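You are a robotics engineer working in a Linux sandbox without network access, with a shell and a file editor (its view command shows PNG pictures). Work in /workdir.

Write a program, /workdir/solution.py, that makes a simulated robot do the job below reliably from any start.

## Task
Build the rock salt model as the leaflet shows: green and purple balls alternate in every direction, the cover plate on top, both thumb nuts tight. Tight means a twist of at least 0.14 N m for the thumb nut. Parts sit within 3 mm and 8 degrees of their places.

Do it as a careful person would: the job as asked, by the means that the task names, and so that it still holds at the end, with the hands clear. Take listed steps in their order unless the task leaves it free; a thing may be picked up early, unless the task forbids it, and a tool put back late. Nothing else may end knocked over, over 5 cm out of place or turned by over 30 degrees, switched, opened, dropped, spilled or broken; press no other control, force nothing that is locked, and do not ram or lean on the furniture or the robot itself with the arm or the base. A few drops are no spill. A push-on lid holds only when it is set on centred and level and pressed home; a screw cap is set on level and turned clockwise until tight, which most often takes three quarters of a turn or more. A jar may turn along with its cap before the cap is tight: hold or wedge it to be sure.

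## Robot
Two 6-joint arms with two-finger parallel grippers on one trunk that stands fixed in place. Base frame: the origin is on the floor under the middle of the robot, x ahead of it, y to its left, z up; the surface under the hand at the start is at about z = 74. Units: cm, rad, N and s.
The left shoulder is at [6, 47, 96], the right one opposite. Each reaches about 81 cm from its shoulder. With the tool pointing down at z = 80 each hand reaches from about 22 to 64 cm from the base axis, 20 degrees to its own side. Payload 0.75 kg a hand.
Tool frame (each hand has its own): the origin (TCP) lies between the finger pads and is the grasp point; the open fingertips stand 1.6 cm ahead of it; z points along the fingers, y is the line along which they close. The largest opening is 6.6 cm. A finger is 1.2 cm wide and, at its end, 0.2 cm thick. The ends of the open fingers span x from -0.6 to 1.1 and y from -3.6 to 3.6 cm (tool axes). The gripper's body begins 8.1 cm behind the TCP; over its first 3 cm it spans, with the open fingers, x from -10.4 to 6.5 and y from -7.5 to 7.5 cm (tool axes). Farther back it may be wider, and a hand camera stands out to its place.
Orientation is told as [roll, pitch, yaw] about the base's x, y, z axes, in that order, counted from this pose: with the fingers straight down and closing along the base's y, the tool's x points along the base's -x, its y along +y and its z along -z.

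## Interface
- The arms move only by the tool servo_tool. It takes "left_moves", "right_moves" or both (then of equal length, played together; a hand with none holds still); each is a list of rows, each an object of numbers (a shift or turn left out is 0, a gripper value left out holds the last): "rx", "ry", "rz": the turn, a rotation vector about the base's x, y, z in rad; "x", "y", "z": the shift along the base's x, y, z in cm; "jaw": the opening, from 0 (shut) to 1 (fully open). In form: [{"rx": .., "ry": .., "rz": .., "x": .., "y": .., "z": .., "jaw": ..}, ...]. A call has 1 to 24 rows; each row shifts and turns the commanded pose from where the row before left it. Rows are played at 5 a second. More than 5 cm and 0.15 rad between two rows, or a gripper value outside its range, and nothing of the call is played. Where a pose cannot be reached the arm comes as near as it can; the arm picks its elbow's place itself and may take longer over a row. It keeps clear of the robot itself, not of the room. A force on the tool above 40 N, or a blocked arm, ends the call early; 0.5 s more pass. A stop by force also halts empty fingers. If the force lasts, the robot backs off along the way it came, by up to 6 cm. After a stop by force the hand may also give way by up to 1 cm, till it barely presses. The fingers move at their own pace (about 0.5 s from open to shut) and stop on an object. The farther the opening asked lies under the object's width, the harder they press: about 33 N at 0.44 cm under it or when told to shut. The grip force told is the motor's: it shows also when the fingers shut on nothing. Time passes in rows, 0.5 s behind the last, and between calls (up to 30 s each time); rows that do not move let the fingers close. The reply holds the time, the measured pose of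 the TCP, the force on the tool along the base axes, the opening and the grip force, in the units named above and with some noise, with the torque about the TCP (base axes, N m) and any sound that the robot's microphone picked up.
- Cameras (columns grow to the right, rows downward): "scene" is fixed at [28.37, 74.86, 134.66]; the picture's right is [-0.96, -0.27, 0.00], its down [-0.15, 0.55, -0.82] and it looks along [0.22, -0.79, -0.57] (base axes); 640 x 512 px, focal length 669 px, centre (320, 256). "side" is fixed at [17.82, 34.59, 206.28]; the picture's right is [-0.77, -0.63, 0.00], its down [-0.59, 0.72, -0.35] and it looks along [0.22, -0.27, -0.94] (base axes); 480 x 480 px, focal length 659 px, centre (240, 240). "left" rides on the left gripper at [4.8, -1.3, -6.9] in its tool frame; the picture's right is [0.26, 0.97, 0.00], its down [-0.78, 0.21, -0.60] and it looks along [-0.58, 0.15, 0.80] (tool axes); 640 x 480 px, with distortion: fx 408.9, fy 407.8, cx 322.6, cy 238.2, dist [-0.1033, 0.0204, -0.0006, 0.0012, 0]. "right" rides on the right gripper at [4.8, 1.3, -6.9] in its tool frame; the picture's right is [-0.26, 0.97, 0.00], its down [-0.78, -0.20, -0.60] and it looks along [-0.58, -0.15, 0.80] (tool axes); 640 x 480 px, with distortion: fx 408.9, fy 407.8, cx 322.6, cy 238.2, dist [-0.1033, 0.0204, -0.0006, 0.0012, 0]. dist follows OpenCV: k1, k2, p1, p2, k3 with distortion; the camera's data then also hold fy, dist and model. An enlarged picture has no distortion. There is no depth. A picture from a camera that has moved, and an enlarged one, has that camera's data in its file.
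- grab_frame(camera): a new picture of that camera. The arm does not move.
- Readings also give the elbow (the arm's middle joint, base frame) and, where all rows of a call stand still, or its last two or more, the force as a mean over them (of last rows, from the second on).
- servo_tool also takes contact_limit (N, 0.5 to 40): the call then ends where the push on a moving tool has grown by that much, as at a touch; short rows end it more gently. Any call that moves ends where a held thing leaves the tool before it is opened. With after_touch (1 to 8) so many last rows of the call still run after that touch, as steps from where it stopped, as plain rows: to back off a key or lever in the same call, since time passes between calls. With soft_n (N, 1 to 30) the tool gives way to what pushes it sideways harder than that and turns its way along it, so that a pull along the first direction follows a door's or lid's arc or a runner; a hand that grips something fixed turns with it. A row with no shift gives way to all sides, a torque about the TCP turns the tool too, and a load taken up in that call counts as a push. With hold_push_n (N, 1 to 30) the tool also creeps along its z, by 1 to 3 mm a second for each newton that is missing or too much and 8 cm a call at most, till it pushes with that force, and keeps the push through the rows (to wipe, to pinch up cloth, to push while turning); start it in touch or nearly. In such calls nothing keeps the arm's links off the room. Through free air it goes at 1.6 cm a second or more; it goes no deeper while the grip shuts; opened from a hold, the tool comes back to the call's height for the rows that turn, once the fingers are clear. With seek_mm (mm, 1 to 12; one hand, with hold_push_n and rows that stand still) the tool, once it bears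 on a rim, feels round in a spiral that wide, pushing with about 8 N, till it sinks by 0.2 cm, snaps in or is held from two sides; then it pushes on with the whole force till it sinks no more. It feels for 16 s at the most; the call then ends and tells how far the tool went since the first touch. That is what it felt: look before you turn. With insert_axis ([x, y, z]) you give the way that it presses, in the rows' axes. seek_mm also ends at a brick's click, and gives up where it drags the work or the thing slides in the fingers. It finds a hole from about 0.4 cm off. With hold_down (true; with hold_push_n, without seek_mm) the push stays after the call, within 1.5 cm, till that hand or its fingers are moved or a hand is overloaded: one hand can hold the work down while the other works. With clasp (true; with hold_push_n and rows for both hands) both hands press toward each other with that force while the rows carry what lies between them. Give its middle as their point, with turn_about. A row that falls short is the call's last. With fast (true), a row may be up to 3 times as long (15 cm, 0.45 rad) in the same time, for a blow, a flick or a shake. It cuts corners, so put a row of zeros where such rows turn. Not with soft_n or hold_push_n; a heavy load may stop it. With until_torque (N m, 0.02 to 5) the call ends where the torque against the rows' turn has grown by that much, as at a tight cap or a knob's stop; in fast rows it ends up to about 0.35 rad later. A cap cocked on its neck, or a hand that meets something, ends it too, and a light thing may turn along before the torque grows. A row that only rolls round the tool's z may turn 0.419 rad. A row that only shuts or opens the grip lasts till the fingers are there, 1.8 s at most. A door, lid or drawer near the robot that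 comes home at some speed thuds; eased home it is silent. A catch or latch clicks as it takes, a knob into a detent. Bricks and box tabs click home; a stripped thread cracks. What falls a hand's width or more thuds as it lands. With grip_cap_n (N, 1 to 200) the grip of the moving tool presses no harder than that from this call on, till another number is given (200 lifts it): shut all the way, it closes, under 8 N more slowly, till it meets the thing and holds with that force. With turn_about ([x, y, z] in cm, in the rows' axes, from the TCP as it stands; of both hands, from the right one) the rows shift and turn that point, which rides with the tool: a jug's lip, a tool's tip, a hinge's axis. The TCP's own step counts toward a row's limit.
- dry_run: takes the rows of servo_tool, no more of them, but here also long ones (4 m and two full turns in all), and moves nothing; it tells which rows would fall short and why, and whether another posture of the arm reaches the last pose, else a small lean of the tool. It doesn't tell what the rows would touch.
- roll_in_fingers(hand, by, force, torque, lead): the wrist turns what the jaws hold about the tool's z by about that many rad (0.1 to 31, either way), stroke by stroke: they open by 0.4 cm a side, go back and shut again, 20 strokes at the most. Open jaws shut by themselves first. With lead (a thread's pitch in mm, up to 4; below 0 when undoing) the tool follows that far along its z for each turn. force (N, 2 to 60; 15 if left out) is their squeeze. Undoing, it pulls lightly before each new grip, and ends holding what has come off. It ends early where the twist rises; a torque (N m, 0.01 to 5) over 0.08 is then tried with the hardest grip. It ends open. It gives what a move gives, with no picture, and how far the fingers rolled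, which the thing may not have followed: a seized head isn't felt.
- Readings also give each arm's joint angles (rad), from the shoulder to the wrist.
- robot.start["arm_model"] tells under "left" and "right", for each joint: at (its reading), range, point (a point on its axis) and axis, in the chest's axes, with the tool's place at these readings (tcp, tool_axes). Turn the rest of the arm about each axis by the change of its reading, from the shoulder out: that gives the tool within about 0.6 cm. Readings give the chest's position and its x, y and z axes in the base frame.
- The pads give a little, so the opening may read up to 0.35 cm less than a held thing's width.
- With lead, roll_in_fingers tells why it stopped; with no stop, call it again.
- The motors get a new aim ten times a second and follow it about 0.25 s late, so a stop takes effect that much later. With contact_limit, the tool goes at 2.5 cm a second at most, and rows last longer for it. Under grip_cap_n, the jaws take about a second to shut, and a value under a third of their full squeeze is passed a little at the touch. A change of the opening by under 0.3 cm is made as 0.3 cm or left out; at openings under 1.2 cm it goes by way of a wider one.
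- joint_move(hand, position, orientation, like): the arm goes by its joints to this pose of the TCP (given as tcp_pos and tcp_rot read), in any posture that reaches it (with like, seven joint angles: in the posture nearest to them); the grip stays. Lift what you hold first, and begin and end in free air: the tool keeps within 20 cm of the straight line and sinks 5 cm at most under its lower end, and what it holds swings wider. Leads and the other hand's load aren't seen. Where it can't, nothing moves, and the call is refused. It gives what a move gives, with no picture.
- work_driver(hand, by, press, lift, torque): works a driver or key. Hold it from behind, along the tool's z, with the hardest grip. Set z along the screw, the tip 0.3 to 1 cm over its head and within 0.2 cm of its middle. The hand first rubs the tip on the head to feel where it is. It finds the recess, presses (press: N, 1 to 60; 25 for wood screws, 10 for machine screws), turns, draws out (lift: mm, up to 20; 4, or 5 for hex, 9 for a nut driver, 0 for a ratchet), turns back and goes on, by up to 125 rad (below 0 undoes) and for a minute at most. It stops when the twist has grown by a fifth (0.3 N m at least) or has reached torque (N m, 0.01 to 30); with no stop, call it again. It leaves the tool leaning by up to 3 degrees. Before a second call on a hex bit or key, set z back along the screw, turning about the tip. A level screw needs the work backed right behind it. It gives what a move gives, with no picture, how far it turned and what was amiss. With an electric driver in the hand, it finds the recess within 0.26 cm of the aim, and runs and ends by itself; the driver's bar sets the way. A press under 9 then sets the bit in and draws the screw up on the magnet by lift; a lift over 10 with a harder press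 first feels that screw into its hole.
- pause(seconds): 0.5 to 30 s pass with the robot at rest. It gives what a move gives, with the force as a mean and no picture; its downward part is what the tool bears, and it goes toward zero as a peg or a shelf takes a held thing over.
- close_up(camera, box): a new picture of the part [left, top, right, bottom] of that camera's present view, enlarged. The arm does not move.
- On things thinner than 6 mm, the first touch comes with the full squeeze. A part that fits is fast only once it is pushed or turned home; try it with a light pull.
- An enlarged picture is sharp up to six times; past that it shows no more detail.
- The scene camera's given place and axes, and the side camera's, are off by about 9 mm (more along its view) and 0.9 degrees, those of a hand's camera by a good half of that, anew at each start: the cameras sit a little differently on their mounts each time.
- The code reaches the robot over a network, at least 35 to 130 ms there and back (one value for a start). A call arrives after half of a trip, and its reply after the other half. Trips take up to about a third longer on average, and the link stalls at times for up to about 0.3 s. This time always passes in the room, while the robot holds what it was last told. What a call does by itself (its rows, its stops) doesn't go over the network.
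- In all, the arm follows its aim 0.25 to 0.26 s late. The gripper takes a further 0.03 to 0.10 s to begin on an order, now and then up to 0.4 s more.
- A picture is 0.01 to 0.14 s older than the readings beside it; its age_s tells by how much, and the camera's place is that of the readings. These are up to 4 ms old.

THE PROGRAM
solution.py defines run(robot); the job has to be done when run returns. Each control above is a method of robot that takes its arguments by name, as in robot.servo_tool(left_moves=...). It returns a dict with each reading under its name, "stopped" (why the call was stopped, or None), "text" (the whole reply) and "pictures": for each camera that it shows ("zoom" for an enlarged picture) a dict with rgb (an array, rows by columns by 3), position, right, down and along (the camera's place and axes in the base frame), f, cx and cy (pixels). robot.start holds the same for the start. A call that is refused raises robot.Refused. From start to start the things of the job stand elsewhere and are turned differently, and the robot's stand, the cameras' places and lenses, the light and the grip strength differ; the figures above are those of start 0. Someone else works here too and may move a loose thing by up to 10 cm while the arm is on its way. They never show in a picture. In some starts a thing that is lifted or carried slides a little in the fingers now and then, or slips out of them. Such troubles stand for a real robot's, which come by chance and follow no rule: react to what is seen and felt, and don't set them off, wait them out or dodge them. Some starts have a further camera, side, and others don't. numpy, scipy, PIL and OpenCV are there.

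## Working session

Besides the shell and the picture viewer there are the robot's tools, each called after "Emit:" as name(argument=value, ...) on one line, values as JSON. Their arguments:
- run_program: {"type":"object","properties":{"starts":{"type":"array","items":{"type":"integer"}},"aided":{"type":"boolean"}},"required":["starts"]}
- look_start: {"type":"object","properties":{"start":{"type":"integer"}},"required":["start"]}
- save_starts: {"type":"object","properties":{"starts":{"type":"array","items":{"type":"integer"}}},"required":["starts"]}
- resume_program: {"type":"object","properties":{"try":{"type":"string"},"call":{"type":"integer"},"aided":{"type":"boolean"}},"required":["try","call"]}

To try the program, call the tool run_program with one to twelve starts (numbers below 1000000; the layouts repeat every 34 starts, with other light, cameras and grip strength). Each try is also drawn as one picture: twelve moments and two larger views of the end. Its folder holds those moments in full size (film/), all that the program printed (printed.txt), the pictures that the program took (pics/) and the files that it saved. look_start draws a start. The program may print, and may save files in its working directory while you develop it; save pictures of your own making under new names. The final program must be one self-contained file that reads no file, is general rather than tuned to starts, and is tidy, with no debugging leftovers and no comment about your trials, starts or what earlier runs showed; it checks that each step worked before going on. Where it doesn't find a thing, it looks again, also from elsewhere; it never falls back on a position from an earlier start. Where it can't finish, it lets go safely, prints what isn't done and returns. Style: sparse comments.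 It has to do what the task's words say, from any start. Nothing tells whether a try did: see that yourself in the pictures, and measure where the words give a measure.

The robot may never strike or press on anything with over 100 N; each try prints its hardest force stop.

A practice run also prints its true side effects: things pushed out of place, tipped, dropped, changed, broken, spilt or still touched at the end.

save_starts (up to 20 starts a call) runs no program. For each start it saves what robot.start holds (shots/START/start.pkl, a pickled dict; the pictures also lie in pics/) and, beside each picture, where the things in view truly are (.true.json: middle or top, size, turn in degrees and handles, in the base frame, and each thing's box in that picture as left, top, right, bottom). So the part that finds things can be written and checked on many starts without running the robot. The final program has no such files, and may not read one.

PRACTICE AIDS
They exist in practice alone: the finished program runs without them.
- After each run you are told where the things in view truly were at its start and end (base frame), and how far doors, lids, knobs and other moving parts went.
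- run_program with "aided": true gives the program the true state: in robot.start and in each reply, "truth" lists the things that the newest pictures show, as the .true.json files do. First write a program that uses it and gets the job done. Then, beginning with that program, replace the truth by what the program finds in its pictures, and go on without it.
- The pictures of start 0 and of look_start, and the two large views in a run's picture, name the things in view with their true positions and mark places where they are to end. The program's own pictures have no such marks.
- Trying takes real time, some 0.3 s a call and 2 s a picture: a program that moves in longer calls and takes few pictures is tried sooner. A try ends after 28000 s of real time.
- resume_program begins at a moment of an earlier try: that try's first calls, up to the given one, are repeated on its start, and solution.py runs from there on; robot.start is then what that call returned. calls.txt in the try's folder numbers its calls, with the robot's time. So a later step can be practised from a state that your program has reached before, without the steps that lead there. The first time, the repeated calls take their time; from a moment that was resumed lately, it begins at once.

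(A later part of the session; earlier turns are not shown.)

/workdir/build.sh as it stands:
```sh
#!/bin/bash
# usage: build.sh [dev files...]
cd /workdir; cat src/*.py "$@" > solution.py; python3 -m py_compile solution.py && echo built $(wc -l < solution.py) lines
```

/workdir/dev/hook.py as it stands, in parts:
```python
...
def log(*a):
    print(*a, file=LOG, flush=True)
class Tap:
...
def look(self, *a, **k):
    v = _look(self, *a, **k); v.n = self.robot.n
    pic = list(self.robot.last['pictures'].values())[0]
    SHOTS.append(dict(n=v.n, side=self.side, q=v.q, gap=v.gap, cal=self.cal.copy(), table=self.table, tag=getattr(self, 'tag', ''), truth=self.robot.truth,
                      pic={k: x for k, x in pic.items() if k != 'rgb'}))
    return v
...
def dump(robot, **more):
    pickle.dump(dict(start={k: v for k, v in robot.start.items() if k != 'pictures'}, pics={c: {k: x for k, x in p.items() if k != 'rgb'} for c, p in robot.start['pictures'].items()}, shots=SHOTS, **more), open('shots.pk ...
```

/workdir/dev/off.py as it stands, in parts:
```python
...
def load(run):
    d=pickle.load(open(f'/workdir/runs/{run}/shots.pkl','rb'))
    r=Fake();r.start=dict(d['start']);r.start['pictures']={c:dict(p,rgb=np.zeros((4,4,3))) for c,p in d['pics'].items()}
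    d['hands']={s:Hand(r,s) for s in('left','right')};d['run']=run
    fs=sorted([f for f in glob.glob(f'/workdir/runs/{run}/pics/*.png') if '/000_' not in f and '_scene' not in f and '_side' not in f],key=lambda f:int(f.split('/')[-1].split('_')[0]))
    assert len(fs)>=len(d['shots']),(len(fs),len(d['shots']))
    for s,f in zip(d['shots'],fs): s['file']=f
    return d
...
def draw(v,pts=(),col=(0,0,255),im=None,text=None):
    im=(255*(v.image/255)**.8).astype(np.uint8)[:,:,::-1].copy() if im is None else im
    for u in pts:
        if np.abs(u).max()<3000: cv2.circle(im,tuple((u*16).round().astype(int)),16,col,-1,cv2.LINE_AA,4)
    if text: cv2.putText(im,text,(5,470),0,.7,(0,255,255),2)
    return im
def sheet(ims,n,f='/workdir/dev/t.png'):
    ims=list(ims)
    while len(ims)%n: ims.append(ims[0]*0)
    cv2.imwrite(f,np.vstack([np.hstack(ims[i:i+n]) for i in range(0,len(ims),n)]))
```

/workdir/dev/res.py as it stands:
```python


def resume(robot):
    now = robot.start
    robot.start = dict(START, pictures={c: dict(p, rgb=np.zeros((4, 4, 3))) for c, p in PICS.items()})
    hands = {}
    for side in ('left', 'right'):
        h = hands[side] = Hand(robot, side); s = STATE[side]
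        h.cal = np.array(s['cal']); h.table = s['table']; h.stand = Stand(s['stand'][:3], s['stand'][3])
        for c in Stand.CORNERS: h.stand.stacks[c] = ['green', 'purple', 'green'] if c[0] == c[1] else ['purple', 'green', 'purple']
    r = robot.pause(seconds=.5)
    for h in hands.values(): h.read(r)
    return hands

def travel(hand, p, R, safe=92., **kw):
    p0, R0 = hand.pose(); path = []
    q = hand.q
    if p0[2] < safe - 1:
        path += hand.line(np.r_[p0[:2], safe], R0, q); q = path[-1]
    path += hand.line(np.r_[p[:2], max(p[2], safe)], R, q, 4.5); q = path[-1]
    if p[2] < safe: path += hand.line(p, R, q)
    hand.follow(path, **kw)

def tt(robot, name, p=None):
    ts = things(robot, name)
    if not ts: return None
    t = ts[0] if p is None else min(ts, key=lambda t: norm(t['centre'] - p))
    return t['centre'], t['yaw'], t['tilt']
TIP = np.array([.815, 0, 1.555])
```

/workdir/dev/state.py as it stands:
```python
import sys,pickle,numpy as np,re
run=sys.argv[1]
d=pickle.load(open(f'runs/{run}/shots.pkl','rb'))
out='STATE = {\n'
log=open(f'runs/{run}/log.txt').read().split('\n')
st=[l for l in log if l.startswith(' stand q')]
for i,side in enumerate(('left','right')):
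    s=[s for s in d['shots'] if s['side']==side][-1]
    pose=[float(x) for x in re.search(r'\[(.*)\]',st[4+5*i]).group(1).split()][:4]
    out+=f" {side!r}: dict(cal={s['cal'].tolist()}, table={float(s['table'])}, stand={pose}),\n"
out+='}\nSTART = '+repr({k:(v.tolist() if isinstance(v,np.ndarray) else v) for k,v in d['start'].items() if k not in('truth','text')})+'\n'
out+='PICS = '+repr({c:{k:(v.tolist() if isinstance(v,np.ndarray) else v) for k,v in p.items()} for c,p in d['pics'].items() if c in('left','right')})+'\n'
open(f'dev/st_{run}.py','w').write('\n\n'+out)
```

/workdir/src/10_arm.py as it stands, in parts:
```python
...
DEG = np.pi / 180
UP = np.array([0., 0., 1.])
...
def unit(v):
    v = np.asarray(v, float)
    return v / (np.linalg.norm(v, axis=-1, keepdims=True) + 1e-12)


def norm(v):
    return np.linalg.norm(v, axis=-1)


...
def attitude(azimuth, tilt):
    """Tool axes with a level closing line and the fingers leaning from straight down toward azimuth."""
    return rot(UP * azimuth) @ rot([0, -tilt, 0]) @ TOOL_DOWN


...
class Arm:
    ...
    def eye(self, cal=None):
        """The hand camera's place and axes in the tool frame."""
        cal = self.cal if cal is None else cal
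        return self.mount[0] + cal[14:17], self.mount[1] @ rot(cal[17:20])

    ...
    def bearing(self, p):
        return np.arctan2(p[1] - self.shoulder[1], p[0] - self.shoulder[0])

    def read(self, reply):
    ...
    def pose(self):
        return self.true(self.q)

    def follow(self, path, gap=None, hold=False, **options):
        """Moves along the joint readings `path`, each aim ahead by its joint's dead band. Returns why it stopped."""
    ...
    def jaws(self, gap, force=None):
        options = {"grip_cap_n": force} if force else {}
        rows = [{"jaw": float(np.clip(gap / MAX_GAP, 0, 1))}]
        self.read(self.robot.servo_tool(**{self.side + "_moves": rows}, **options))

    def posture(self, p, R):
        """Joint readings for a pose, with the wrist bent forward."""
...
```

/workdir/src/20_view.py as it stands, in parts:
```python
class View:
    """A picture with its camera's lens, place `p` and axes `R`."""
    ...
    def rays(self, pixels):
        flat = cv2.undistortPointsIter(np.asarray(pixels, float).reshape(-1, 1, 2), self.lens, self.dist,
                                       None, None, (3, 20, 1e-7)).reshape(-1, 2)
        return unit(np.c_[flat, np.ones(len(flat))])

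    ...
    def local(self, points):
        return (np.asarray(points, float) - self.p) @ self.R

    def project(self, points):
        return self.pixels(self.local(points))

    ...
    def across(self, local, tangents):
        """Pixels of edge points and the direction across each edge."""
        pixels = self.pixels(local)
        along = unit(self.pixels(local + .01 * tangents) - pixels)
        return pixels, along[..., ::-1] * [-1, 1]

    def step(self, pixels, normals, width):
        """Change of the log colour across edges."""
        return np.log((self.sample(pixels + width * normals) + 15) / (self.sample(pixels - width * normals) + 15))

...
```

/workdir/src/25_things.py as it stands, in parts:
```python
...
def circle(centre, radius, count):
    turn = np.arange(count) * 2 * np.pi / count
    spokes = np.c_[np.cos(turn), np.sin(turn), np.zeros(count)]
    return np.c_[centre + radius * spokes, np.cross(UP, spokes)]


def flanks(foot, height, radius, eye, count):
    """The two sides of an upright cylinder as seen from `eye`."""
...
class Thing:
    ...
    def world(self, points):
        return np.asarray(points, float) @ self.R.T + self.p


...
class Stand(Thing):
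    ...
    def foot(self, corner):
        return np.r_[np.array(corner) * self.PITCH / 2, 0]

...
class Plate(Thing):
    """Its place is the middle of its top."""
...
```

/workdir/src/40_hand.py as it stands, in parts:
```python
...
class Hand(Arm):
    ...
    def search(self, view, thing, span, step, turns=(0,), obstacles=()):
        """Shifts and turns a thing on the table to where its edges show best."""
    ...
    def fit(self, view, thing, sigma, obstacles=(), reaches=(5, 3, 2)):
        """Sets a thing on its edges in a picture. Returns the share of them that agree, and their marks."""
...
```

View /workdir/dev/t.png

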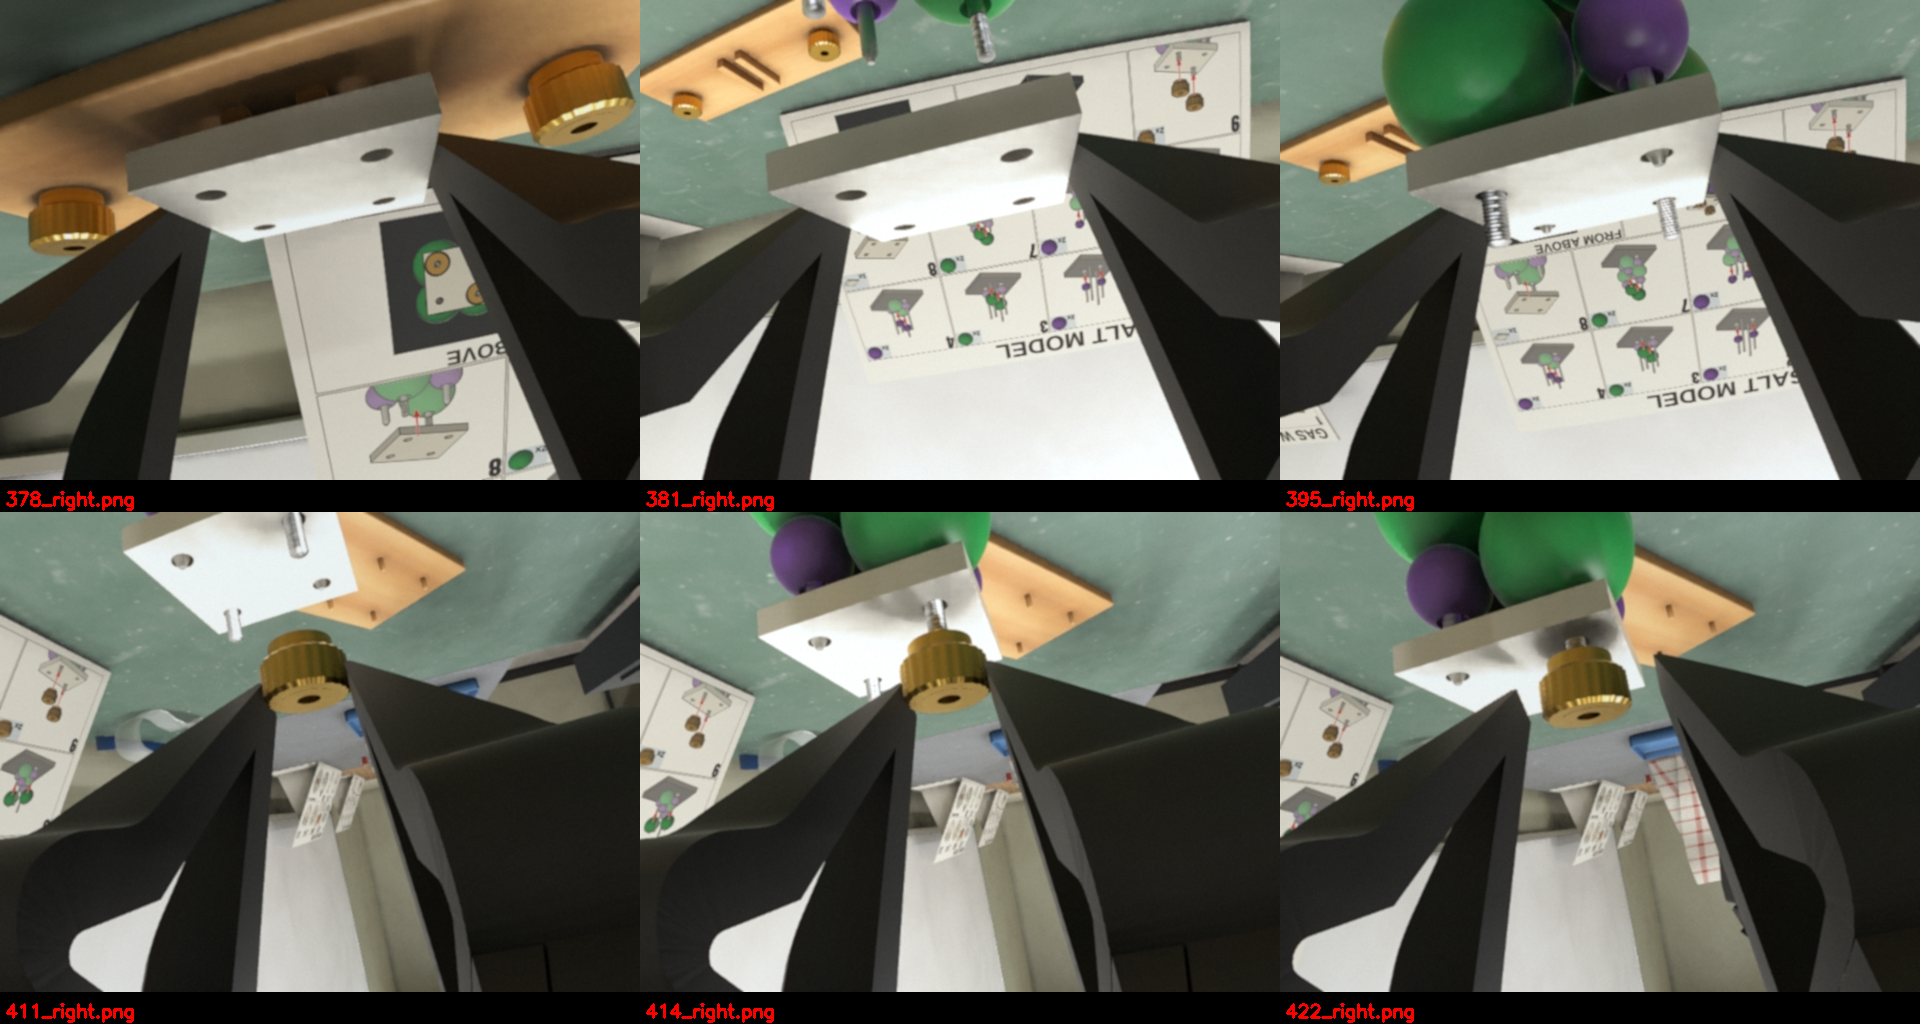

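```bash
cd /workdir; cat > dev/e6.py <<'E'

def arc(h, point, tilt, a0, a1, step=6 * DEG, drop=0):
    n = int(abs(a1 - a0) / step) + 2
    path = []; q = None
    for t in np.linspace(0, 1, n + 1)[1:]:
        R = attitude(a0 + t * (a1 - a0), tilt); p = point - R @ TIP - UP * drop * t
        path.append(h.posture(p, R))
    return path

def run(robot):
    robot = Tap(robot)
    try:
        h = resume(robot)['right']; st = h.stand
        h.drag = np.array([0.0035, 0.012, 0.007, 0.002, -0.002, -0.005])
        pl = Plate([49.84, 2.34, 86.67], .016)
        tilt = 43 * DEG; c = (-1, -1)
        mid = h.bearing(pl.world(st.foot(c))); a0, a1 = mid + 45 * DEG, mid - 45 * DEG
        h.jaws(4.)
        top = 1.9; h.tag = 'turn'
        for k in range(9):
            v = h.look(); b = pl.pose.copy()
            axis = pl.world(st.foot(c))
            q, rows = h.fit(v, pl, [.2, .1, .01, .005], [(axis + UP * (top - .7), 1.35)])
            axis = pl.world(st.foot(c)); point = axis + UP * (top - 1.05)
            az = np.arctan2(*h.pose()[1][1::-1, 2])
            path = arc(h, point, tilt, az, a0 + 6 * DEG, 8 * DEG)
            h.follow(path + arc(h, point, tilt, a0 + 6 * DEG, a0, 3 * DEG))
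            p, R = h.pose(); e0 = p + R @ TIP - point
            h.jaws(0, 10); p, R = h.pose(); e1 = p + R @ TIP - point; g = h.gap
            v = h.look(); t0 = tt(robot, 'nut', axis)
            errs = []
            for b0, b1 in ((a0, mid), (mid, a1)):
                h.follow(arc(h, point, tilt, b0, b1)); p, R = h.pose(); errs += [p + R @ TIP - point, h.force, np.array(h.reply['right_ft_torque'])]
            v = h.look(); t1 = tt(robot, 'nut', axis)
            h.jaws(4.)
            log(k, 'q %.2f' % q, pl.pose[:4] - b[:4], 'e', e0, e1, g, '\n   ', *errs, '\n   ', t0, t1, tt(robot, 'plate'), robot.n)
            top = t1[0][2] + .7 - 86.7
    finally: dump(robot)
    print(robot.n, robot.time)
E
./build.sh dev/hook.py dev/st_017_start7.py dev/res.py dev/e6.py
```

```text
built 832 lines
```

Emit:
resume_program(try="018_start7", call=377, aided=true)

```text
start 7: the program ran to its end; ended at 615 s after 74 calls; force stops 0; side effects: none; picture: runs/019_start7/film.png
truly, at the start (base frame, cm): sodium ball middle [50.5, -18.2, 76.3], turned -76.0 degrees; sodium ball middle [45.9, -25.5, 76.3], turned -76.0 degrees; chloride ball middle [51.9, -24.0, 77.2], turned -76.0 degrees; chloride ball middle [49.0, -12.4, 77.2], turned -76.0 degrees; sodium ball middle [43.0, -13.9, 76.3], turned -76.0 degrees; sodium ball middle [55.6, 18.2, 76.3], turned -55.0 degrees; chloride ball middle [44.5, -19.7, 77.2], turned -76.0 degrees; chloride ball middle [52.2, 23.1, 77.2], turned -55.0 degrees; sodium ball middle [50.6, 14.7, 76.3], turned -55.0 degrees; sodium ball middle [47.1, 19.5, 76.3], turned -55.0 degrees; chloride ball middle [48.7, 28.0, 77.2], turned -55.0 degrees; chloride ball middle [43.6, 24.4, 77.2], turned -55.0 degrees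; cover plate middle [65.7, -14.2, 76.0], turned -84.0 degrees; thumb nut middle [65.0, -7.8, 75.5], turned 96.0 degrees; thumb nut middle [66.4, -20.6, 75.5], turned 96.0 degrees; peg board middle [49.6, 21.3, 75.1], turned -55.0 degrees
truly, at the end (base frame, cm): sodium ball middle [53.1, -0.6, 83.9], turned -29.0 degrees; chloride ball middle [53.2, -0.6, 80.8], turned -29.0 degrees; chloride ball middle [49.9, -0.6, 83.9], turned -29.0 degrees; sodium ball middle [49.8, -0.6, 80.9], turned -31.0 degrees; sodium ball middle [49.9, 2.7, 83.9], turned -102.0 degrees; chloride ball middle [49.8, -0.7, 77.8], turned -26.0 degrees; chloride ball middle [53.2, 2.7, 83.9], turned -99.0 degrees; sodium ball middle [53.2, 2.7, 80.9], turned -99.0 degrees; sodium ball middle [49.8, 2.7, 77.8], turned -103.0 degrees; chloride ball middle [49.8, 2.7, 80.8], turned -101.0 degrees; chloride ball middle [53.2, 2.7, 77.8], turned -99.0 degrees; cover plate middle [51.6, 1.0, 86.3], turned -90.0 degrees; thumb nut middle [49.8, -0.7, 87.7], turned 68.0 degrees; thumb nut middle [66.4, -20.6, 75.5], turned 96.0 degrees; lattice stand middle [51.5, 1.0, 80.9], turned -90.0 degrees; peg board middle [49.1, 21.8, 75.1], turned -55.0 degrees
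74 615.2
```

```bash
cd /workdir; cat runs/019_start7/log.txt | cut -c1-400
```

```text
0 q 0.95 [-0.03  0.01  0.01  0.  ] e [ 0.08  0.04 -0.09] [ 0.07 -0.11 -0.11] 2.03 
    [ 0.04 -0.03 -0.17] [7.2 6.2 0.2] [-0.11  0.25  0.01] [-0.09  0.1  -0.11] [ -7.2 -13.    0.1] [ 0.04 -0.05  0.09] 
    ([49.8, -0.7, 87.9], 150.0, 0) ([49.8, -0.7, 87.9], 62.0, 0) ([51.5, 1.0, 86.3], -90.0, 0) 10
1 q 0.96 [ 0.03  0.05 -0.02 -0.01] e [-0.13 -0.05 -0.12] [ 0.02 -0.26 -0.16] 2.07 
    [ 0.   -0.16 -0.18] [ 6.3  5.8 -1.1] [-0.11  0.19  0.  ] [-0.1   0.04 -0.14] [ -9.3 -16.1  -0.2] [0.12 0.16 0.04] 
    ([49.8, -0.7, 87.9], 60.0, 0) ([49.8, -0.7, 87.9], -28.0, 0) ([51.5, 1.0, 86.3], -90.0, 0) 18
2 q 0.96 [ 0.11  0.05 -0.04 -0.  ] e [-0.2   0.05  0.2 ] [-0.06 -0.08  0.23] 2.07 
    [ 0.02 -0.03  0.2 ] [6.1 5.8 0.6] [-0.14  0.2   0.07] [-0.02 -0.01  0.17] [ -7.2 -12.2   3.3] [0.15 0.1  0.09] 
    ([49.8, -0.7, 87.9], -29.0, 0) ([49.8, -0.7, 87.8], -117.0, 0) ([51.5, 1.0, 86.3], -90.0, 0) 26
3 q 1.00 [-0.08 -0.04  0.04 -0.  ] e [-0.35  0.06 -0.42] [-0.01 -0.22 -0.42] 2.03 
    [-0.03 -0.17 -0.44] [ 8.2  7.6 -0.9] [-0.08  0.2   0.05] [-0.23 -0.02 -0.31] [ -6.6 -14.2   0.4] [0.16 0.15 0.13] 
    ([49.8, -0.7, 87.8], -120.0, 0) ([49.8, -0.7, 87.8], 153.0, 0) ([51.5, 1.0, 86.3], -90.0, 0) 34
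4 q 0.98 [ 0.12  0.01 -0.04  0.  ] e [-0.15 -0.02  0.28] [-0.1  -0.07  0.28] 2.03 
    [-0.03 -0.04  0.22] [ 5.4  4.9 -1.4] [-0.09  0.23  0.05] [-0.03  0.02  0.16] [ -8.2 -14.5   4. ] [0.11 0.13 0.03] 
    ([49.8, -0.7, 87.8], 153.0, 0) ([49.8, -0.7, 87.8], 65.0, 0) ([51.5, 1.0, 86.3], -90.0, 0) 42
5 q 0.96 [-0.03  0.    0.03  0.  ] e [-0.11 -0.08 -0.26] [-0.12 -0.18 -0.28] 2.03 
    [-0.06 -0.11 -0.33] [ 5.8  6.2 -0.1] [-0.17  0.24 -0.01] [-0.17 -0.02 -0.27] [ -8.7 -14.1  -0.4] [0.16 0.18 0.03] 
    ([49.8, -0.7, 87.8], 64.0, 0) ([49.8, -0.7, 87.8], -26.0, 0) ([51.6, 1.0, 86.3], -90.0, 0) 50
6 q 0.96 [-0.03  0.    0.01  0.  ] e [-0.02 -0.01  0.4 ] [-0.05 -0.08  0.35] 2.03 
    [0.04 0.   0.28] [4.  5.4 0.9] [-0.18  0.2  -0.02] [0.01 0.04 0.25] [ -8.5 -14.6   3.7] [0.02 0.1  0.07] 
    ([49.8, -0.7, 87.8], -27.0, 0) ([49.8, -0.7, 87.8], -115.0, 0) ([51.6, 1.0, 86.3], -90.0, 0) 58
7 q 0.98 [ 0.03  0.02 -0.01 -0.  ] e [-0.09  0.09 -0.18] [-0.1   0.01 -0.3 ] 2.03 
    [ 0.02 -0.01 -0.28] [ 8.2  8.4 -0.6] [-0.03  0.2   0.06] [-0.07 -0.02 -0.17] [ -5.2 -11.4   0.8] [0.14 0.1  0.11] 
    ([49.8, -0.7, 87.8], -115.0, 0) ([49.8, -0.7, 87.7], 157.0, 0) ([51.6, 1.0, 86.3], -90.0, 0) 66
8 q 0.94 [-0.01  0.   -0.01  0.  ] e [-0.05  0.03  0.11] [-0.09  0.    0.08] 2.03 
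    [0.04 0.01 0.07] [6.5 7.  0.8] [-0.11  0.2   0.04] [-0.02 -0.02  0.12] [ -6.6 -12.3   0.6] [0.11 0.11 0.04] 
    ([49.8, -0.7, 87.7], 156.0, 0) ([49.8, -0.7, 87.7], 68.0, 0) ([51.6, 1.0, 86.3], -90.0, 0) 74
```

```bash
cd /workdir; python3 - <<'E'
s=open('dev/e6.py').read()
s=s.replace("top = 1.9","top = 1.7").replace("range(9)","range(17)").replace("0.002, -0.002, -0.005])","0.002, -0.002, -0.005]) * 0")
s=s.replace("""log(k, 'q %.2f' % q, pl.pose[:4] - b[:4], 'e', e0, e1, g, '\\n   ', *errs, '\\n   ', t0, t1, tt(robot, 'plate'), robot.n)""","""log(k, e1, errs[2], errs[4], errs[5], t0, t1, tt(robot, 'plate'), robot.n)""")
open('dev/e6.py','w').write(s)
E
./build.sh dev/hook.py dev/st_017_start7.py dev/res.py dev/e6.py; tail -1 runs/019_start7/calls.txt
```

```text
built 832 lines
451 615.2 s servo_tool
```

Emit:
resume_program(try="019_start7", call=451, aided=true)

```text
start 7: the program ran to its end; ended at 825 s after 138 calls; force stops 0; side effects: none; picture: runs/020_start7/film.png
truly, at the start (base frame, cm): sodium ball middle [50.5, -18.2, 76.3], turned -76.0 degrees; sodium ball middle [45.9, -25.5, 76.3], turned -76.0 degrees; chloride ball middle [51.9, -24.0, 77.2], turned -76.0 degrees; chloride ball middle [49.0, -12.4, 77.2], turned -76.0 degrees; sodium ball middle [43.0, -13.9, 76.3], turned -76.0 degrees; sodium ball middle [55.6, 18.2, 76.3], turned -55.0 degrees; chloride ball middle [44.5, -19.7, 77.2], turned -76.0 degrees; chloride ball middle [52.2, 23.1, 77.2], turned -55.0 degrees; sodium ball middle [50.6, 14.7, 76.3], turned -55.0 degrees; sodium ball middle [47.1, 19.5, 76.3], turned -55.0 degrees; chloride ball middle [48.7, 28.0, 77.2], turned -55.0 degrees; chloride ball middle [43.6, 24.4, 77.2], turned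 -55.0 degrees; cover plate middle [65.7, -14.2, 76.0], turned -84.0 degrees; thumb nut middle [65.0, -7.8, 75.5], turned 96.0 degrees; thumb nut middle [66.4, -20.6, 75.5], turned 96.0 degrees; peg board middle [49.6, 21.3, 75.1], turned -55.0 degrees
truly, at the end (base frame, cm): sodium ball middle [53.2, -0.9, 83.9], turned -30.0 degrees; chloride ball middle [53.2, -0.9, 80.8], turned -30.0 degrees; chloride ball middle [49.9, -0.8, 83.9], turned -31.0 degrees; sodium ball middle [49.8, -0.8, 80.9], turned -33.0 degrees; sodium ball middle [50.0, 2.5, 83.9], turned -103.0 degrees; chloride ball middle [49.8, -0.9, 77.8], turned -29.0 degrees; chloride ball middle [53.4, 2.4, 83.9], turned -102.0 degrees; sodium ball middle [53.3, 2.4, 80.9], turned -101.0 degrees; sodium ball middle [49.9, 2.5, 77.8], turned -105.0 degrees; chloride ball middle [50.0, 2.5, 80.8], turned -103.0 degrees; chloride ball middle [53.3, 2.5, 77.8], turned -101.0 degrees; cover plate middle [51.6, 0.8, 86.3], turned -93.0 degrees; thumb nut middle [49.9, -0.8, 87.4], turned 129.0 degrees; thumb nut middle [66.4, -20.6, 75.5], turned 96.0 degrees; lattice stand middle [51.6, 0.8, 80.9], turned -92.0 degrees; peg board middle [49.1, 21.8, 75.1], turned -55.0 degrees
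138 824.5
```

```bash
cd /workdir; cat runs/020_start7/log.txt | cut -c1-400
```

```text
0 [-0.04  0.12 -0.46] [ 0.2  -0.03 -0.01] [ -5.2 -10.7  -3.8] [0.13 0.09 0.1 ] ([49.8, -0.7, 87.7], 68.0, 0) ([49.9, -0.8, 87.7], -8.0, 0) ([51.6, 0.8, 86.3], -92.0, 0) 10
1 [-0.22  0.05  0.46] [-0.13  0.26 -0.01] [-11.1 -15.5   4.6] [-0.07 -0.03  0.09] ([49.9, -0.8, 87.7], -8.0, 0) ([49.9, -0.8, 87.7], -97.0, 0) ([51.6, 0.8, 86.3], -92.0, 0) 18
2 [-0.14 -0.16 -0.39] [-0.1   0.18  0.07] [ -7.8 -14.8   0.4] [0.12 0.16 0.11] ([49.9, -0.8, 87.7], -99.0, 0) ([49.9, -0.8, 87.7], 172.0, 0) ([51.6, 0.7, 86.3], -92.0, 1) 26
3 [-0.04 -0.07 -0.1 ] [-0.05  0.22  0.01] [ -7.  -11.5   0.8] [0.12 0.08 0.06] ([49.9, -0.8, 87.7], 170.0, 0) ([49.9, -0.8, 87.6], 81.0, 0) ([51.6, 0.7, 86.3], -92.0, 1) 34
4 [-0.13 -0.17 -0.1 ] [-0.12  0.24  0.01] [ -8.7 -14.9  -0.6] [0.11 0.15 0.07] ([49.9, -0.8, 87.6], 81.0, 0) ([49.9, -0.8, 87.6], -7.0, 0) ([51.7, 0.7, 86.3], -92.0, 1) 42
5 [-0.17 -0.01 -0.05] [-0.12  0.29  0.05] [-10.  -14.1   0.2] [0.18 0.09 0.07] ([49.9, -0.8, 87.6], -8.0, 0) ([49.9, -0.8, 87.6], -98.0, 0) ([51.7, 0.7, 86.3], -92.0, 1) 50
6 [-0.09 -0.22 -0.11] [-0.15  0.23  0.06] [ -8.1 -13.5   0. ] [0.12 0.17 0.02] ([49.9, -0.8, 87.6], -98.0, 0) ([49.9, -0.8, 87.6], 171.0, 0) ([51.7, 0.8, 86.3], -92.0, 1) 58
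7 [-0.1  -0.03  0.05] [-0.12  0.27 -0.01] [ -7.7 -12.1   1.3] [0.13 0.12 0.08] ([49.9, -0.8, 87.6], 171.0, 0) ([49.9, -0.8, 87.6], 81.0, 0) ([51.7, 0.8, 86.3], -92.0, 1) 66
8 [-0.07 -0.29 -0.33] [-0.09  0.21  0.07] [ -9.6 -14.9   0.5] [0.06 0.05 0.11] ([49.9, -0.8, 87.6], 81.0, 0) ([49.9, -0.8, 87.5], -7.0, 0) ([51.7, 0.8, 86.3], -92.0, 1) 74
9 [-0.09 -0.07  0.17] [-0.12  0.22  0.03] [ -8.7 -13.4   2.4] [0.06 0.14 0.03] ([49.9, -0.8, 87.5], -8.0, 0) ([49.9, -0.8, 87.5], -98.0, 0) ([51.7, 0.8, 86.3], -92.0, 1) 82
10 [-0.1  -0.34 -0.24] [-0.14  0.25  0.02] [ -8.7 -14.7  -0.4] [0.11 0.09 0.08] ([49.9, -0.8, 87.5], -98.0, 0) ([49.9, -0.8, 87.5], 172.0, 0) ([51.6, 0.8, 86.3], -93.0, 0) 90
11 [-0.07  0.03  0.19] [-0.07  0.21  0.05] [ -8.1 -12.5   2.3] [-0.03 -0.05  0.11] ([49.9, -0.8, 87.5], 170.0, 0) ([49.9, -0.8, 87.5], 81.0, 0) ([51.7, 0.8, 86.3], -92.0, 1) 98
12 [-0.12 -0.2  -0.23] [-0.14  0.28  0.03] [ -8.6 -14.1   0.7] [0.08 0.13 0.14] ([49.9, -0.8, 87.5], 81.0, 0) ([49.9, -0.8, 87.5], -7.0, 0) ([51.6, 0.8, 86.3], -93.0, 0) 106
13 [-0.06 -0.08  0.06] [-0.13  0.25  0.03] [ -7.3 -13.    0.1] [0.08 0.03 0.1 ] ([49.9, -0.8, 87.5], -8.0, 0) ([49.9, -0.8, 87.4], -99.0, 0) ([51.6, 0.8, 86.3], -92.0, 1) 114
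14 [-0.06 -0.12 -0.12] [-0.06  0.22  0.04] [ -7.6 -11.1   1.8] [0.08 0.14 0.11] ([49.9, -0.8, 87.4], -99.0, 0) ([49.9, -0.8, 87.4], 173.0, 0) ([51.6, 0.8, 86.3], -93.0, 0) 122
15 [-0.04  0.02  0.07] [-0.02  0.16  0.03] [ -7.1 -12.    1.3] [ 0.03 -0.03  0.13] ([49.9, -0.8, 87.4], 172.0, 0) ([49.9, -0.8, 87.4], 132.0, 0) ([51.6, 0.8, 86.3], -93.0, 0) 130
16 [-0.08  0.02 -0.08] [-0.05  0.16  0.08] [ -5.4 -10.6   0.6] [0.05 0.12 0.14] ([49.9, -0.8, 87.4], 132.0, 0) ([49.9, -0.8, 87.4], 129.0, 0) ([51.6, 0.8, 86.3], -93.0, 0) 138
```

```bash
cd /workdir; python3 - <<'E'
s=open('dev/e6.py').read()
s=s[:s.index('def run')]+'''def run(robot):
    robot = Tap(robot)
    try:
        h = resume(robot)['right']; st = h.stand
        h.drag = np.array([0.0035, 0.012, 0.007, 0.002, -0.002, -0.005]) * [1, 1, -1, 1, 1, -1]
        pl = Plate([49.94, 2.14, 86.67], .016 - .05)
        tilt = 43 * DEG; c = (-1, -1)
        mid = h.bearing(pl.world(st.foot(c))); a0, a1 = mid + 25 * DEG, mid - 25 * DEG
        h.jaws(4.4)
        top = 1.45; h.tag = 'turn'
        for F in (0, 0, 10, 15, 20, 0, 26, 33, 60):
            v = h.look(); b = pl.pose.copy()
            axis = pl.world(st.foot(c))
            h.search(v, pl, .3, .03, np.arange(-2, 3) * DEG)
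            q, rows = h.fit(v, pl, [.2, .1, .01, .005], [(axis + UP * (top - .7), 1.35)])
            axis = pl.world(st.foot(c)); point = axis + UP * (top - .95)
            az = np.arctan2(*h.pose()[1][1::-1, 2])
            path = arc(h, point, tilt, az, a0 + 8 * DEG, 8 * DEG)
            h.follow(path + arc(h, point, tilt, a0 + 8 * DEG, a0, 3 * DEG))
            p, R = h.pose(); e0 = p + R @ TIP - point
            if F: h.jaws(0, F)
            p, R = h.pose(); e1 = p + R @ TIP - point; g = h.gap
            v = h.look(); t0 = tt(robot, 'nut', axis)
            tq = []; yaws = []
            angles = np.linspace(a0, a1, 6)
            for b0, b1 in zip(angles, angles[1:]):
                h.follow(arc(h, point, tilt, b0, b1, 4 * DEG))
                ts = [h.reply['right_ft_torque']] + [robot.pause(seconds=.5)['right_ft_torque'] for _ in range(2)]
                tq.append(np.array(ts)[:, 2])
            v = h.look(); t1 = tt(robot, 'nut', axis); grip = h.reply['right_grip_force']
            h.jaws(4.4)
            log(F, grip, g, e1, np.array(tq).ravel(), np.mean(tq[1:]).round(3), t0, t1, tt(robot, 'plate'), robot.n)
    finally: dump(robot)
    print(robot.n, robot.time)
'''
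open('dev/e7.py','w').write(s)
E
./build.sh dev/hook.py dev/st_017_start7.py dev/res.py dev/e7.py; tail -1 runs/020_start7/calls.txt
```

```text
built 836 lines
589 824.5 s servo_tool
```

Emit:
resume_program(try="020_start7", call=589, aided=true)

```text
start 7: the program ran to its end; ended at 1034 s after 188 calls; force stops 0; side effects: none; picture: runs/021_start7/film.png
truly, at the start (base frame, cm): sodium ball middle [50.5, -18.2, 76.3], turned -76.0 degrees; sodium ball middle [45.9, -25.5, 76.3], turned -76.0 degrees; chloride ball middle [51.9, -24.0, 77.2], turned -76.0 degrees; chloride ball middle [49.0, -12.4, 77.2], turned -76.0 degrees; sodium ball middle [43.0, -13.9, 76.3], turned -76.0 degrees; sodium ball middle [55.6, 18.2, 76.3], turned -55.0 degrees; chloride ball middle [44.5, -19.7, 77.2], turned -76.0 degrees; chloride ball middle [52.2, 23.1, 77.2], turned -55.0 degrees; sodium ball middle [50.6, 14.7, 76.3], turned -55.0 degrees; sodium ball middle [47.1, 19.5, 76.3], turned -55.0 degrees; chloride ball middle [48.7, 28.0, 77.2], turned -55.0 degrees; chloride ball middle [43.6, 24.4, 77.2], turned -55.0 degrees; cover plate middle [65.7, -14.2, 76.0], turned -84.0 degrees; thumb nut middle [65.0, -7.8, 75.5], turned 96.0 degrees; thumb nut middle [66.4, -20.6, 75.5], turned 96.0 degrees; peg board middle [49.6, 21.3, 75.1], turned -55.0 degrees
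truly, at the end (base frame, cm): sodium ball middle [53.2, -0.9, 83.9], turned -29.0 degrees; chloride ball middle [53.2, -0.9, 80.8], turned -30.0 degrees; chloride ball middle [49.9, -0.8, 83.9], turned -31.0 degrees; sodium ball middle [49.8, -0.8, 80.9], turned -33.0 degrees; sodium ball middle [50.0, 2.5, 83.9], turned -103.0 degrees; chloride ball middle [49.8, -0.9, 77.8], turned -29.0 degrees; chloride ball middle [53.4, 2.4, 83.9], turned -103.0 degrees; sodium ball middle [53.3, 2.4, 80.9], turned -102.0 degrees; sodium ball middle [49.9, 2.5, 77.8], turned -105.0 degrees; chloride ball middle [50.0, 2.5, 80.8], turned -102.0 degrees; chloride ball middle [53.3, 2.4, 77.8], turned -101.0 degrees; cover plate middle [51.6, 0.8, 86.3], turned -93.0 degrees; thumb nut middle [49.9, -0.8, 87.4], turned 104.0 degrees; thumb nut middle [66.4, -20.6, 75.5], turned 96.0 degrees; lattice stand middle [51.6, 0.8, 80.9], turned -92.0 degrees; peg board middle [49.1, 21.8, 75.1], turned -55.0 degrees
188 1033.9
```

```bash
cd /workdir; cat runs/021_start7/log.txt | cut -c1-400
```

```text
0 0.0 4.45 [-0.1   0.01 -0.08] [ 0.12  0.14  0.12 -0.04 -0.06 -0.03  0.04  0.    0.    0.04  0.07  0.07  0.06  0.13  0.15] 0.036 ([49.9, -0.8, 87.4], 129.0, 0) ([49.9, -0.8, 87.4], 129.0, 0) ([51.6, 0.8, 86.3], -93.0, 0) 22
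0 0.0 4.45 [-0.06  0.04 -0.2 ] [0.09 0.12 0.12 0.06 0.05 0.05 0.02 0.02 0.05 0.07 0.15 0.09 0.08 0.04 0.05] 0.061 ([49.9, -0.8, 87.4], 129.0, 0) ([49.9, -0.8, 87.4], 129.0, 0) ([51.6, 0.8, 86.3], -93.0, 0) 42
10 8.0 2.03 [-0.01 -0.09 -0.16] [0.17 0.14 0.09 0.06 0.07 0.02 0.15 0.03 0.07 0.11 0.11 0.14 0.12 0.17 0.1 ] 0.096 ([49.9, -0.8, 87.4], 129.0, 0) ([49.9, -0.8, 87.4], 128.0, 0) ([51.6, 0.8, 86.3], -93.0, 0) 63
15 16.8 2.03 [0.01 0.04 0.19] [ 0.13  0.09  0.1   0.15  0.1   0.07  0.19  0.13  0.09  0.17  0.12  0.17  0.16 -0.04 -0.04] 0.106 ([49.9, -0.8, 87.4], 128.0, 0) ([49.9, -0.8, 87.4], 121.0, 0) ([51.6, 0.8, 86.3], -94.0, 0) 84
20 19.0 2.03 [-0.06 -0.09 -0.32] [0.2  0.14 0.12 0.23 0.2  0.06 0.13 0.06 0.08 0.29 0.18 0.21 0.14 0.17 0.13] 0.157 ([49.9, -0.8, 87.4], 121.0, 0) ([49.9, -0.8, 87.4], 115.0, 0) ([51.6, 0.8, 86.3], -94.0, 0) 105
0 0.1 4.41 [-0.17  0.29  0.63] [0.11 0.12 0.04 0.02 0.02 0.03 0.1  0.07 0.07 0.07 0.09 0.05 0.06 0.11 0.09] 0.065 ([49.9, -0.8, 87.4], 115.0, 0) ([49.9, -0.8, 87.4], 115.0, 0) ([51.6, 0.8, 86.3], -94.0, 0) 125
26 23.1 1.99 [-0.05  0.03 -0.14] [0.19 0.14 0.15 0.22 0.16 0.08 0.22 0.11 0.07 0.33 0.18 0.21 0.26 0.14 0.16] 0.178 ([49.9, -0.8, 87.4], 115.0, 0) ([49.9, -0.8, 87.4], 109.0, 0) ([51.6, 0.8, 86.3], -94.0, 0) 146
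33 32.8 1.99 [0.03 0.05 0.35] [0.3  0.16 0.17 0.2  0.13 0.04 0.22 0.13 0.08 0.23 0.14 0.17 0.37 0.27 0.22] 0.183 ([49.9, -0.8, 87.4], 109.0, 0) ([49.9, -0.8, 87.4], 107.0, 0) ([51.6, 0.8, 86.3], -94.0, 0) 167
60 32.8 1.99 [-0.05 -0.12 -0.31] [0.29 0.21 0.18 0.18 0.09 0.1  0.31 0.16 0.21 0.28 0.15 0.13 0.39 0.18 0.16] 0.195 ([49.9, -0.8, 87.4], 107.0, 0) ([49.9, -0.8, 87.4], 104.0, 0) ([51.6, 0.8, 86.3], -93.0, 0) 188
```

```bash
cd /workdir
python3 - <<'E'
s=open('dev/e7.py').read()
s=s.replace("for F in (0, 0, 10, 15, 20, 0, 26, 33, 60):","for F, T in ((0, .02), (0, .05), (0, .08), (10, .05), (10, .08), (200, .1), (200, .14), (200, .17), (200, .2), (200, .25), (200, .3), (0, 5), (200, 5), (0, 5), (200, 5)):")
a=s.index("            angles = np.linspace"); b=s.index("            v = h.look(); t1")
s=s[:a]+'''            stop = h.follow(arc(h, point, tilt, a0, a1, 6 * DEG), until_torque=T)
            tq = h.reply['right_ft_torque']; az = np.arctan2(*h.pose()[1][1::-1, 2])
'''+s[b:]
s=s.replace("log(F, grip, g, e1, np.array(tq).ravel(), np.mean(tq[1:]).round(3),","log(F, T, grip, e1, tq, '%.0f' % ((a0 - az) / DEG),")
s=s.replace("mid + 25 * DEG, mid - 25 * DEG","mid + 35 * DEG, mid - 35 * DEG")
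open('dev/e7.py','w').write(s)
E
./build.sh dev/hook.py dev/st_017_start7.py dev/res.py dev/e7.py
```

```text
built 833 lines
```

Emit:
resume_program(try="020_start7", call=589, aided=true)

```text
start 7: the program ran to its end; ended at 963 s after 102 calls; force stops 0; side effects: none; picture: runs/022_start7/film.png
truly, at the start (base frame, cm): sodium ball middle [50.5, -18.2, 76.3], turned -76.0 degrees; sodium ball middle [45.9, -25.5, 76.3], turned -76.0 degrees; chloride ball middle [51.9, -24.0, 77.2], turned -76.0 degrees; chloride ball middle [49.0, -12.4, 77.2], turned -76.0 degrees; sodium ball middle [43.0, -13.9, 76.3], turned -76.0 degrees; sodium ball middle [55.6, 18.2, 76.3], turned -55.0 degrees; chloride ball middle [44.5, -19.7, 77.2], turned -76.0 degrees; chloride ball middle [52.2, 23.1, 77.2], turned -55.0 degrees; sodium ball middle [50.6, 14.7, 76.3], turned -55.0 degrees; sodium ball middle [47.1, 19.5, 76.3], turned -55.0 degrees; chloride ball middle [48.7, 28.0, 77.2], turned -55.0 degrees; chloride ball middle [43.6, 24.4, 77.2], turned -55.0 degrees; cover plate middle [65.7, -14.2, 76.0], turned -84.0 degrees; thumb nut middle [65.0, -7.8, 75.5], turned 96.0 degrees; thumb nut middle [66.4, -20.6, 75.5], turned 96.0 degrees; peg board middle [49.6, 21.3, 75.1], turned -55.0 degrees
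truly, at the end (base frame, cm): sodium ball middle [53.2, -1.1, 83.9], turned -32.0 degrees; chloride ball middle [53.2, -1.1, 80.8], turned -31.0 degrees; chloride ball middle [49.8, -0.9, 83.9], turned -32.0 degrees; sodium ball middle [49.8, -0.9, 80.9], turned -34.0 degrees; sodium ball middle [50.0, 2.4, 83.9], turned -104.0 degrees; chloride ball middle [49.8, -1.0, 77.8], turned -30.0 degrees; chloride ball middle [53.4, 2.2, 83.9], turned -104.0 degrees; sodium ball middle [53.3, 2.2, 80.9], turned -103.0 degrees; sodium ball middle [50.0, 2.4, 77.8], turned -106.0 degrees; chloride ball middle [50.0, 2.4, 80.8], turned -103.0 degrees; chloride ball middle [53.3, 2.3, 77.8], turned -102.0 degrees; cover plate middle [51.6, 0.6, 86.3], turned -94.0 degrees; thumb nut middle [49.8, -0.9, 87.4], turned 96.0 degrees; thumb nut middle [66.4, -20.6, 75.5], turned 96.0 degrees; lattice stand middle [51.6, 0.7, 80.9], turned -93.0 degrees; peg board middle [49.1, 21.8, 75.1], turned -55.0 degrees
102 962.6
```

```bash
cd /workdir; cat runs/022_start7/log.txt | cut -c1-300
```

```text
0 0.02 0.0 [-0.04 -0.01 -0.02] [0.03, 0.07, 0.07] 72 ([49.9, -0.8, 87.4], 129.0, 0) ([49.9, -0.8, 87.4], 129.0, 0) ([51.6, 0.8, 86.3], -93.0, 0) 8
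0 0.05 0.1 [-0.07  0.03 -0.17] [0.0, 0.06, 0.07] 72 ([49.9, -0.8, 87.4], 129.0, 0) ([49.9, -0.8, 87.4], 129.0, 0) ([51.6, 0.8, 86.3], -93.0, 0) 14
0 0.08 0.1 [-0.03 -0.04 -0.2 ] [0.0, 0.0, 0.05] 72 ([49.9, -0.8, 87.4], 129.0, 0) ([49.9, -0.8, 87.4], 129.0, 0) ([51.6, 0.8, 86.3], -93.0, 0) 20
  #25 STOP stopped in row 7 (right hand): the torque grew by the amount asked; the commanded pose is now the measured one
10 0.05 9.9 [ 0.02 -0.07 -0.21] [0.06, -0.12, -0.05] 35 ([49.9, -0.8, 87.4], 129.0, 0) ([49.9, -0.8, 87.4], 128.0, 0) ([51.6, 0.8, 86.3], -93.0, 0) 27
10 0.08 7.8 [-0.01  0.05 -0.28] [0.0, -0.03, 0.18] 73 ([49.9, -0.8, 87.4], 128.0, 0) ([49.9, -0.8, 87.4], 127.0, 0) ([51.6, 0.8, 86.3], -93.0, 0) 34
  #39 STOP stopped in row 6 (right hand): the torque grew by the amount asked; the commanded pose is now the measured one
200 0.1 32.8 [-0.02  0.01  0.03] [0.13, -0.11, -0.18] 29 ([49.9, -0.8, 87.4], 127.0, 0) ([49.9, -0.8, 87.4], 114.0, 0) ([51.6, 0.8, 86.3], -93.0, 0) 41
200 0.14 32.9 [-0.01  0.01 -0.3 ] [0.26, 0.2, 0.27] 73 ([49.9, -0.8, 87.4], 114.0, 0) ([49.8, -0.9, 87.4], 103.0, 0) ([51.6, 0.7, 86.3], -94.0, 0) 48
  #53 STOP stopped in row 4 (right hand): the torque grew by the amount asked; the commanded pose is now the measured one
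200 0.17 32.7 [-0.03 -0.02  0.01] [0.03, -0.07, -0.2] 14 ([49.8, -0.9, 87.4], 103.0, 0) ([49.8, -0.9, 87.4], 103.0, 0) ([51.6, 0.7, 86.3], -94.0, 0) 55
200 0.2 33.1 [ 0.1   0.18 -0.37] [0.26, 0.21, 0.27] 73 ([49.8, -0.9, 87.4], 103.0, 0) ([49.8, -0.9, 87.4], 101.0, 0) ([51.6, 0.6, 86.3], -95.0, 0) 62
  #67 STOP stopped in row 5 (right hand): the torque grew by the amount asked; the commanded pose is now the measured one
200 0.25 33.0 [-0.02 -0.01  0.21] [0.08, -0.11, -0.12] 20 ([49.8, -0.9, 87.4], 101.0, 0) ([49.8, -0.9, 87.4], 100.0, 0) ([51.6, 0.7, 86.3], -95.0, 0) 69
200 0.3 33.3 [ 0.09  0.14 -0.32] [0.3, 0.21, 0.33] 73 ([49.8, -0.9, 87.4], 100.0, 0) ([49.8, -0.9, 87.4], 98.0, 0) ([51.6, 0.6, 86.3], -95.0, 0) 76
0 5 0.2 [0.1  0.06 0.07] [0.01, 0.01, 0.09] 72 ([49.8, -0.9, 87.4], 98.0, 0) ([49.8, -0.9, 87.4], 98.0, 0) ([51.6, 0.6, 86.3], -95.0, 0) 82
200 5 33.4 [-0.02  0.05 -0.22] [0.17, 0.06, 0.37] 73 ([49.8, -0.9, 87.4], 98.0, 0) ([49.8, -0.9, 87.4], 97.0, 0) ([51.6, 0.6, 86.3], -95.0, 0) 89
0 5 0.1 [-0.19  0.04  0.06] [0.0, 0.06, 0.05] 72 ([49.8, -0.9, 87.4], 97.0, 0) ([49.8, -0.9, 87.4], 97.0, 0) ([51.6, 0.6, 86.3], -94.0, 0) 95
200 5 33.2 [ 0.03  0.07 -0.22] [0.24, 0.16, 0.37] 72 ([49.8, -0.9, 87.4], 97.0, 0) ([49.8, -0.9, 87.4], 96.0, 0) ([51.6, 0.6, 86.3], -94.0, 0) 102
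```

```bash
cd /workdir
cat > dev/p2.py <<'E'
from off import *
def zv(n):
    j=json.load(open(f'/workdir/runs/007_start5/pics/{n}.json')); j=j.get('camera',j)
    return View(dict(j,rgb=cv2.imread(f'/workdir/runs/007_start5/pics/{n}.png')[:,:,::-1]))
def model(eye,R=1.03,top=.95,ch=.08,band=.92,boss=.68,H=1.4,hole=.275):
    t=unit(eye[:2]); side=lambda c,lo,hi:c[(unit(c[:,:2])@t>lo)&(unit(c[:,:2])@t<hi)]
    return [circle(np.zeros(3),hole,24),side(circle(np.zeros(3),top,40),-2,-.3),side(circle(-UP*band,R,40),.35,2),flanks(-UP*band,band-ch,R,eye,6),side(circle(-UP*H,boss,30),.6,2),side(circle(-UP*ch,R,40),.35,2)]
ims=[]
for n,uv in (('030_zoom',(366,283)),('035_zoom',(116,397))):
    v=zv(n); ray=v.R@v.rays([uv])[0]
    best=None
    for dist in np.arange(7,20,.05):
        p=v.p+ray*dist; e=np.concatenate(model(v.p-p)[:2]); px,nn=v.across(v.local(e[:,:3]+p),e[:,3:]@v.R)
        s=np.minimum(norm(v.step(px,nn,3)),.7).mean()
        if best is None or s>best[0]: best=s,p,dist
    p=best[1]; print(n,best,v.f,np.arcsin(-ray[2])/DEG)
    im=draw(v)
    for e,c in zip(model(v.p-p),[(0,0,255),(255,0,0),(0,255,0),(255,255,0),(255,0,255),(0,0,0)]): im=draw(v,v.project(e[:,:3]+p),c,im)
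    ims.append(im)
sheet(ims,2)
E
cd dev; python3 p2.py
```

```text
030_zoom (np.float32(0.6327922), array([ 59.91, -14.46,  76.37]), np.float64(18.64999999999996)) 2150.3 58.94109205480383
035_zoom (np.float32(0.5055371), array([ 60.69, -16.1 ,  76.42]), np.float64(10.499999999999988)) 1544.0 30.185174099588973
```

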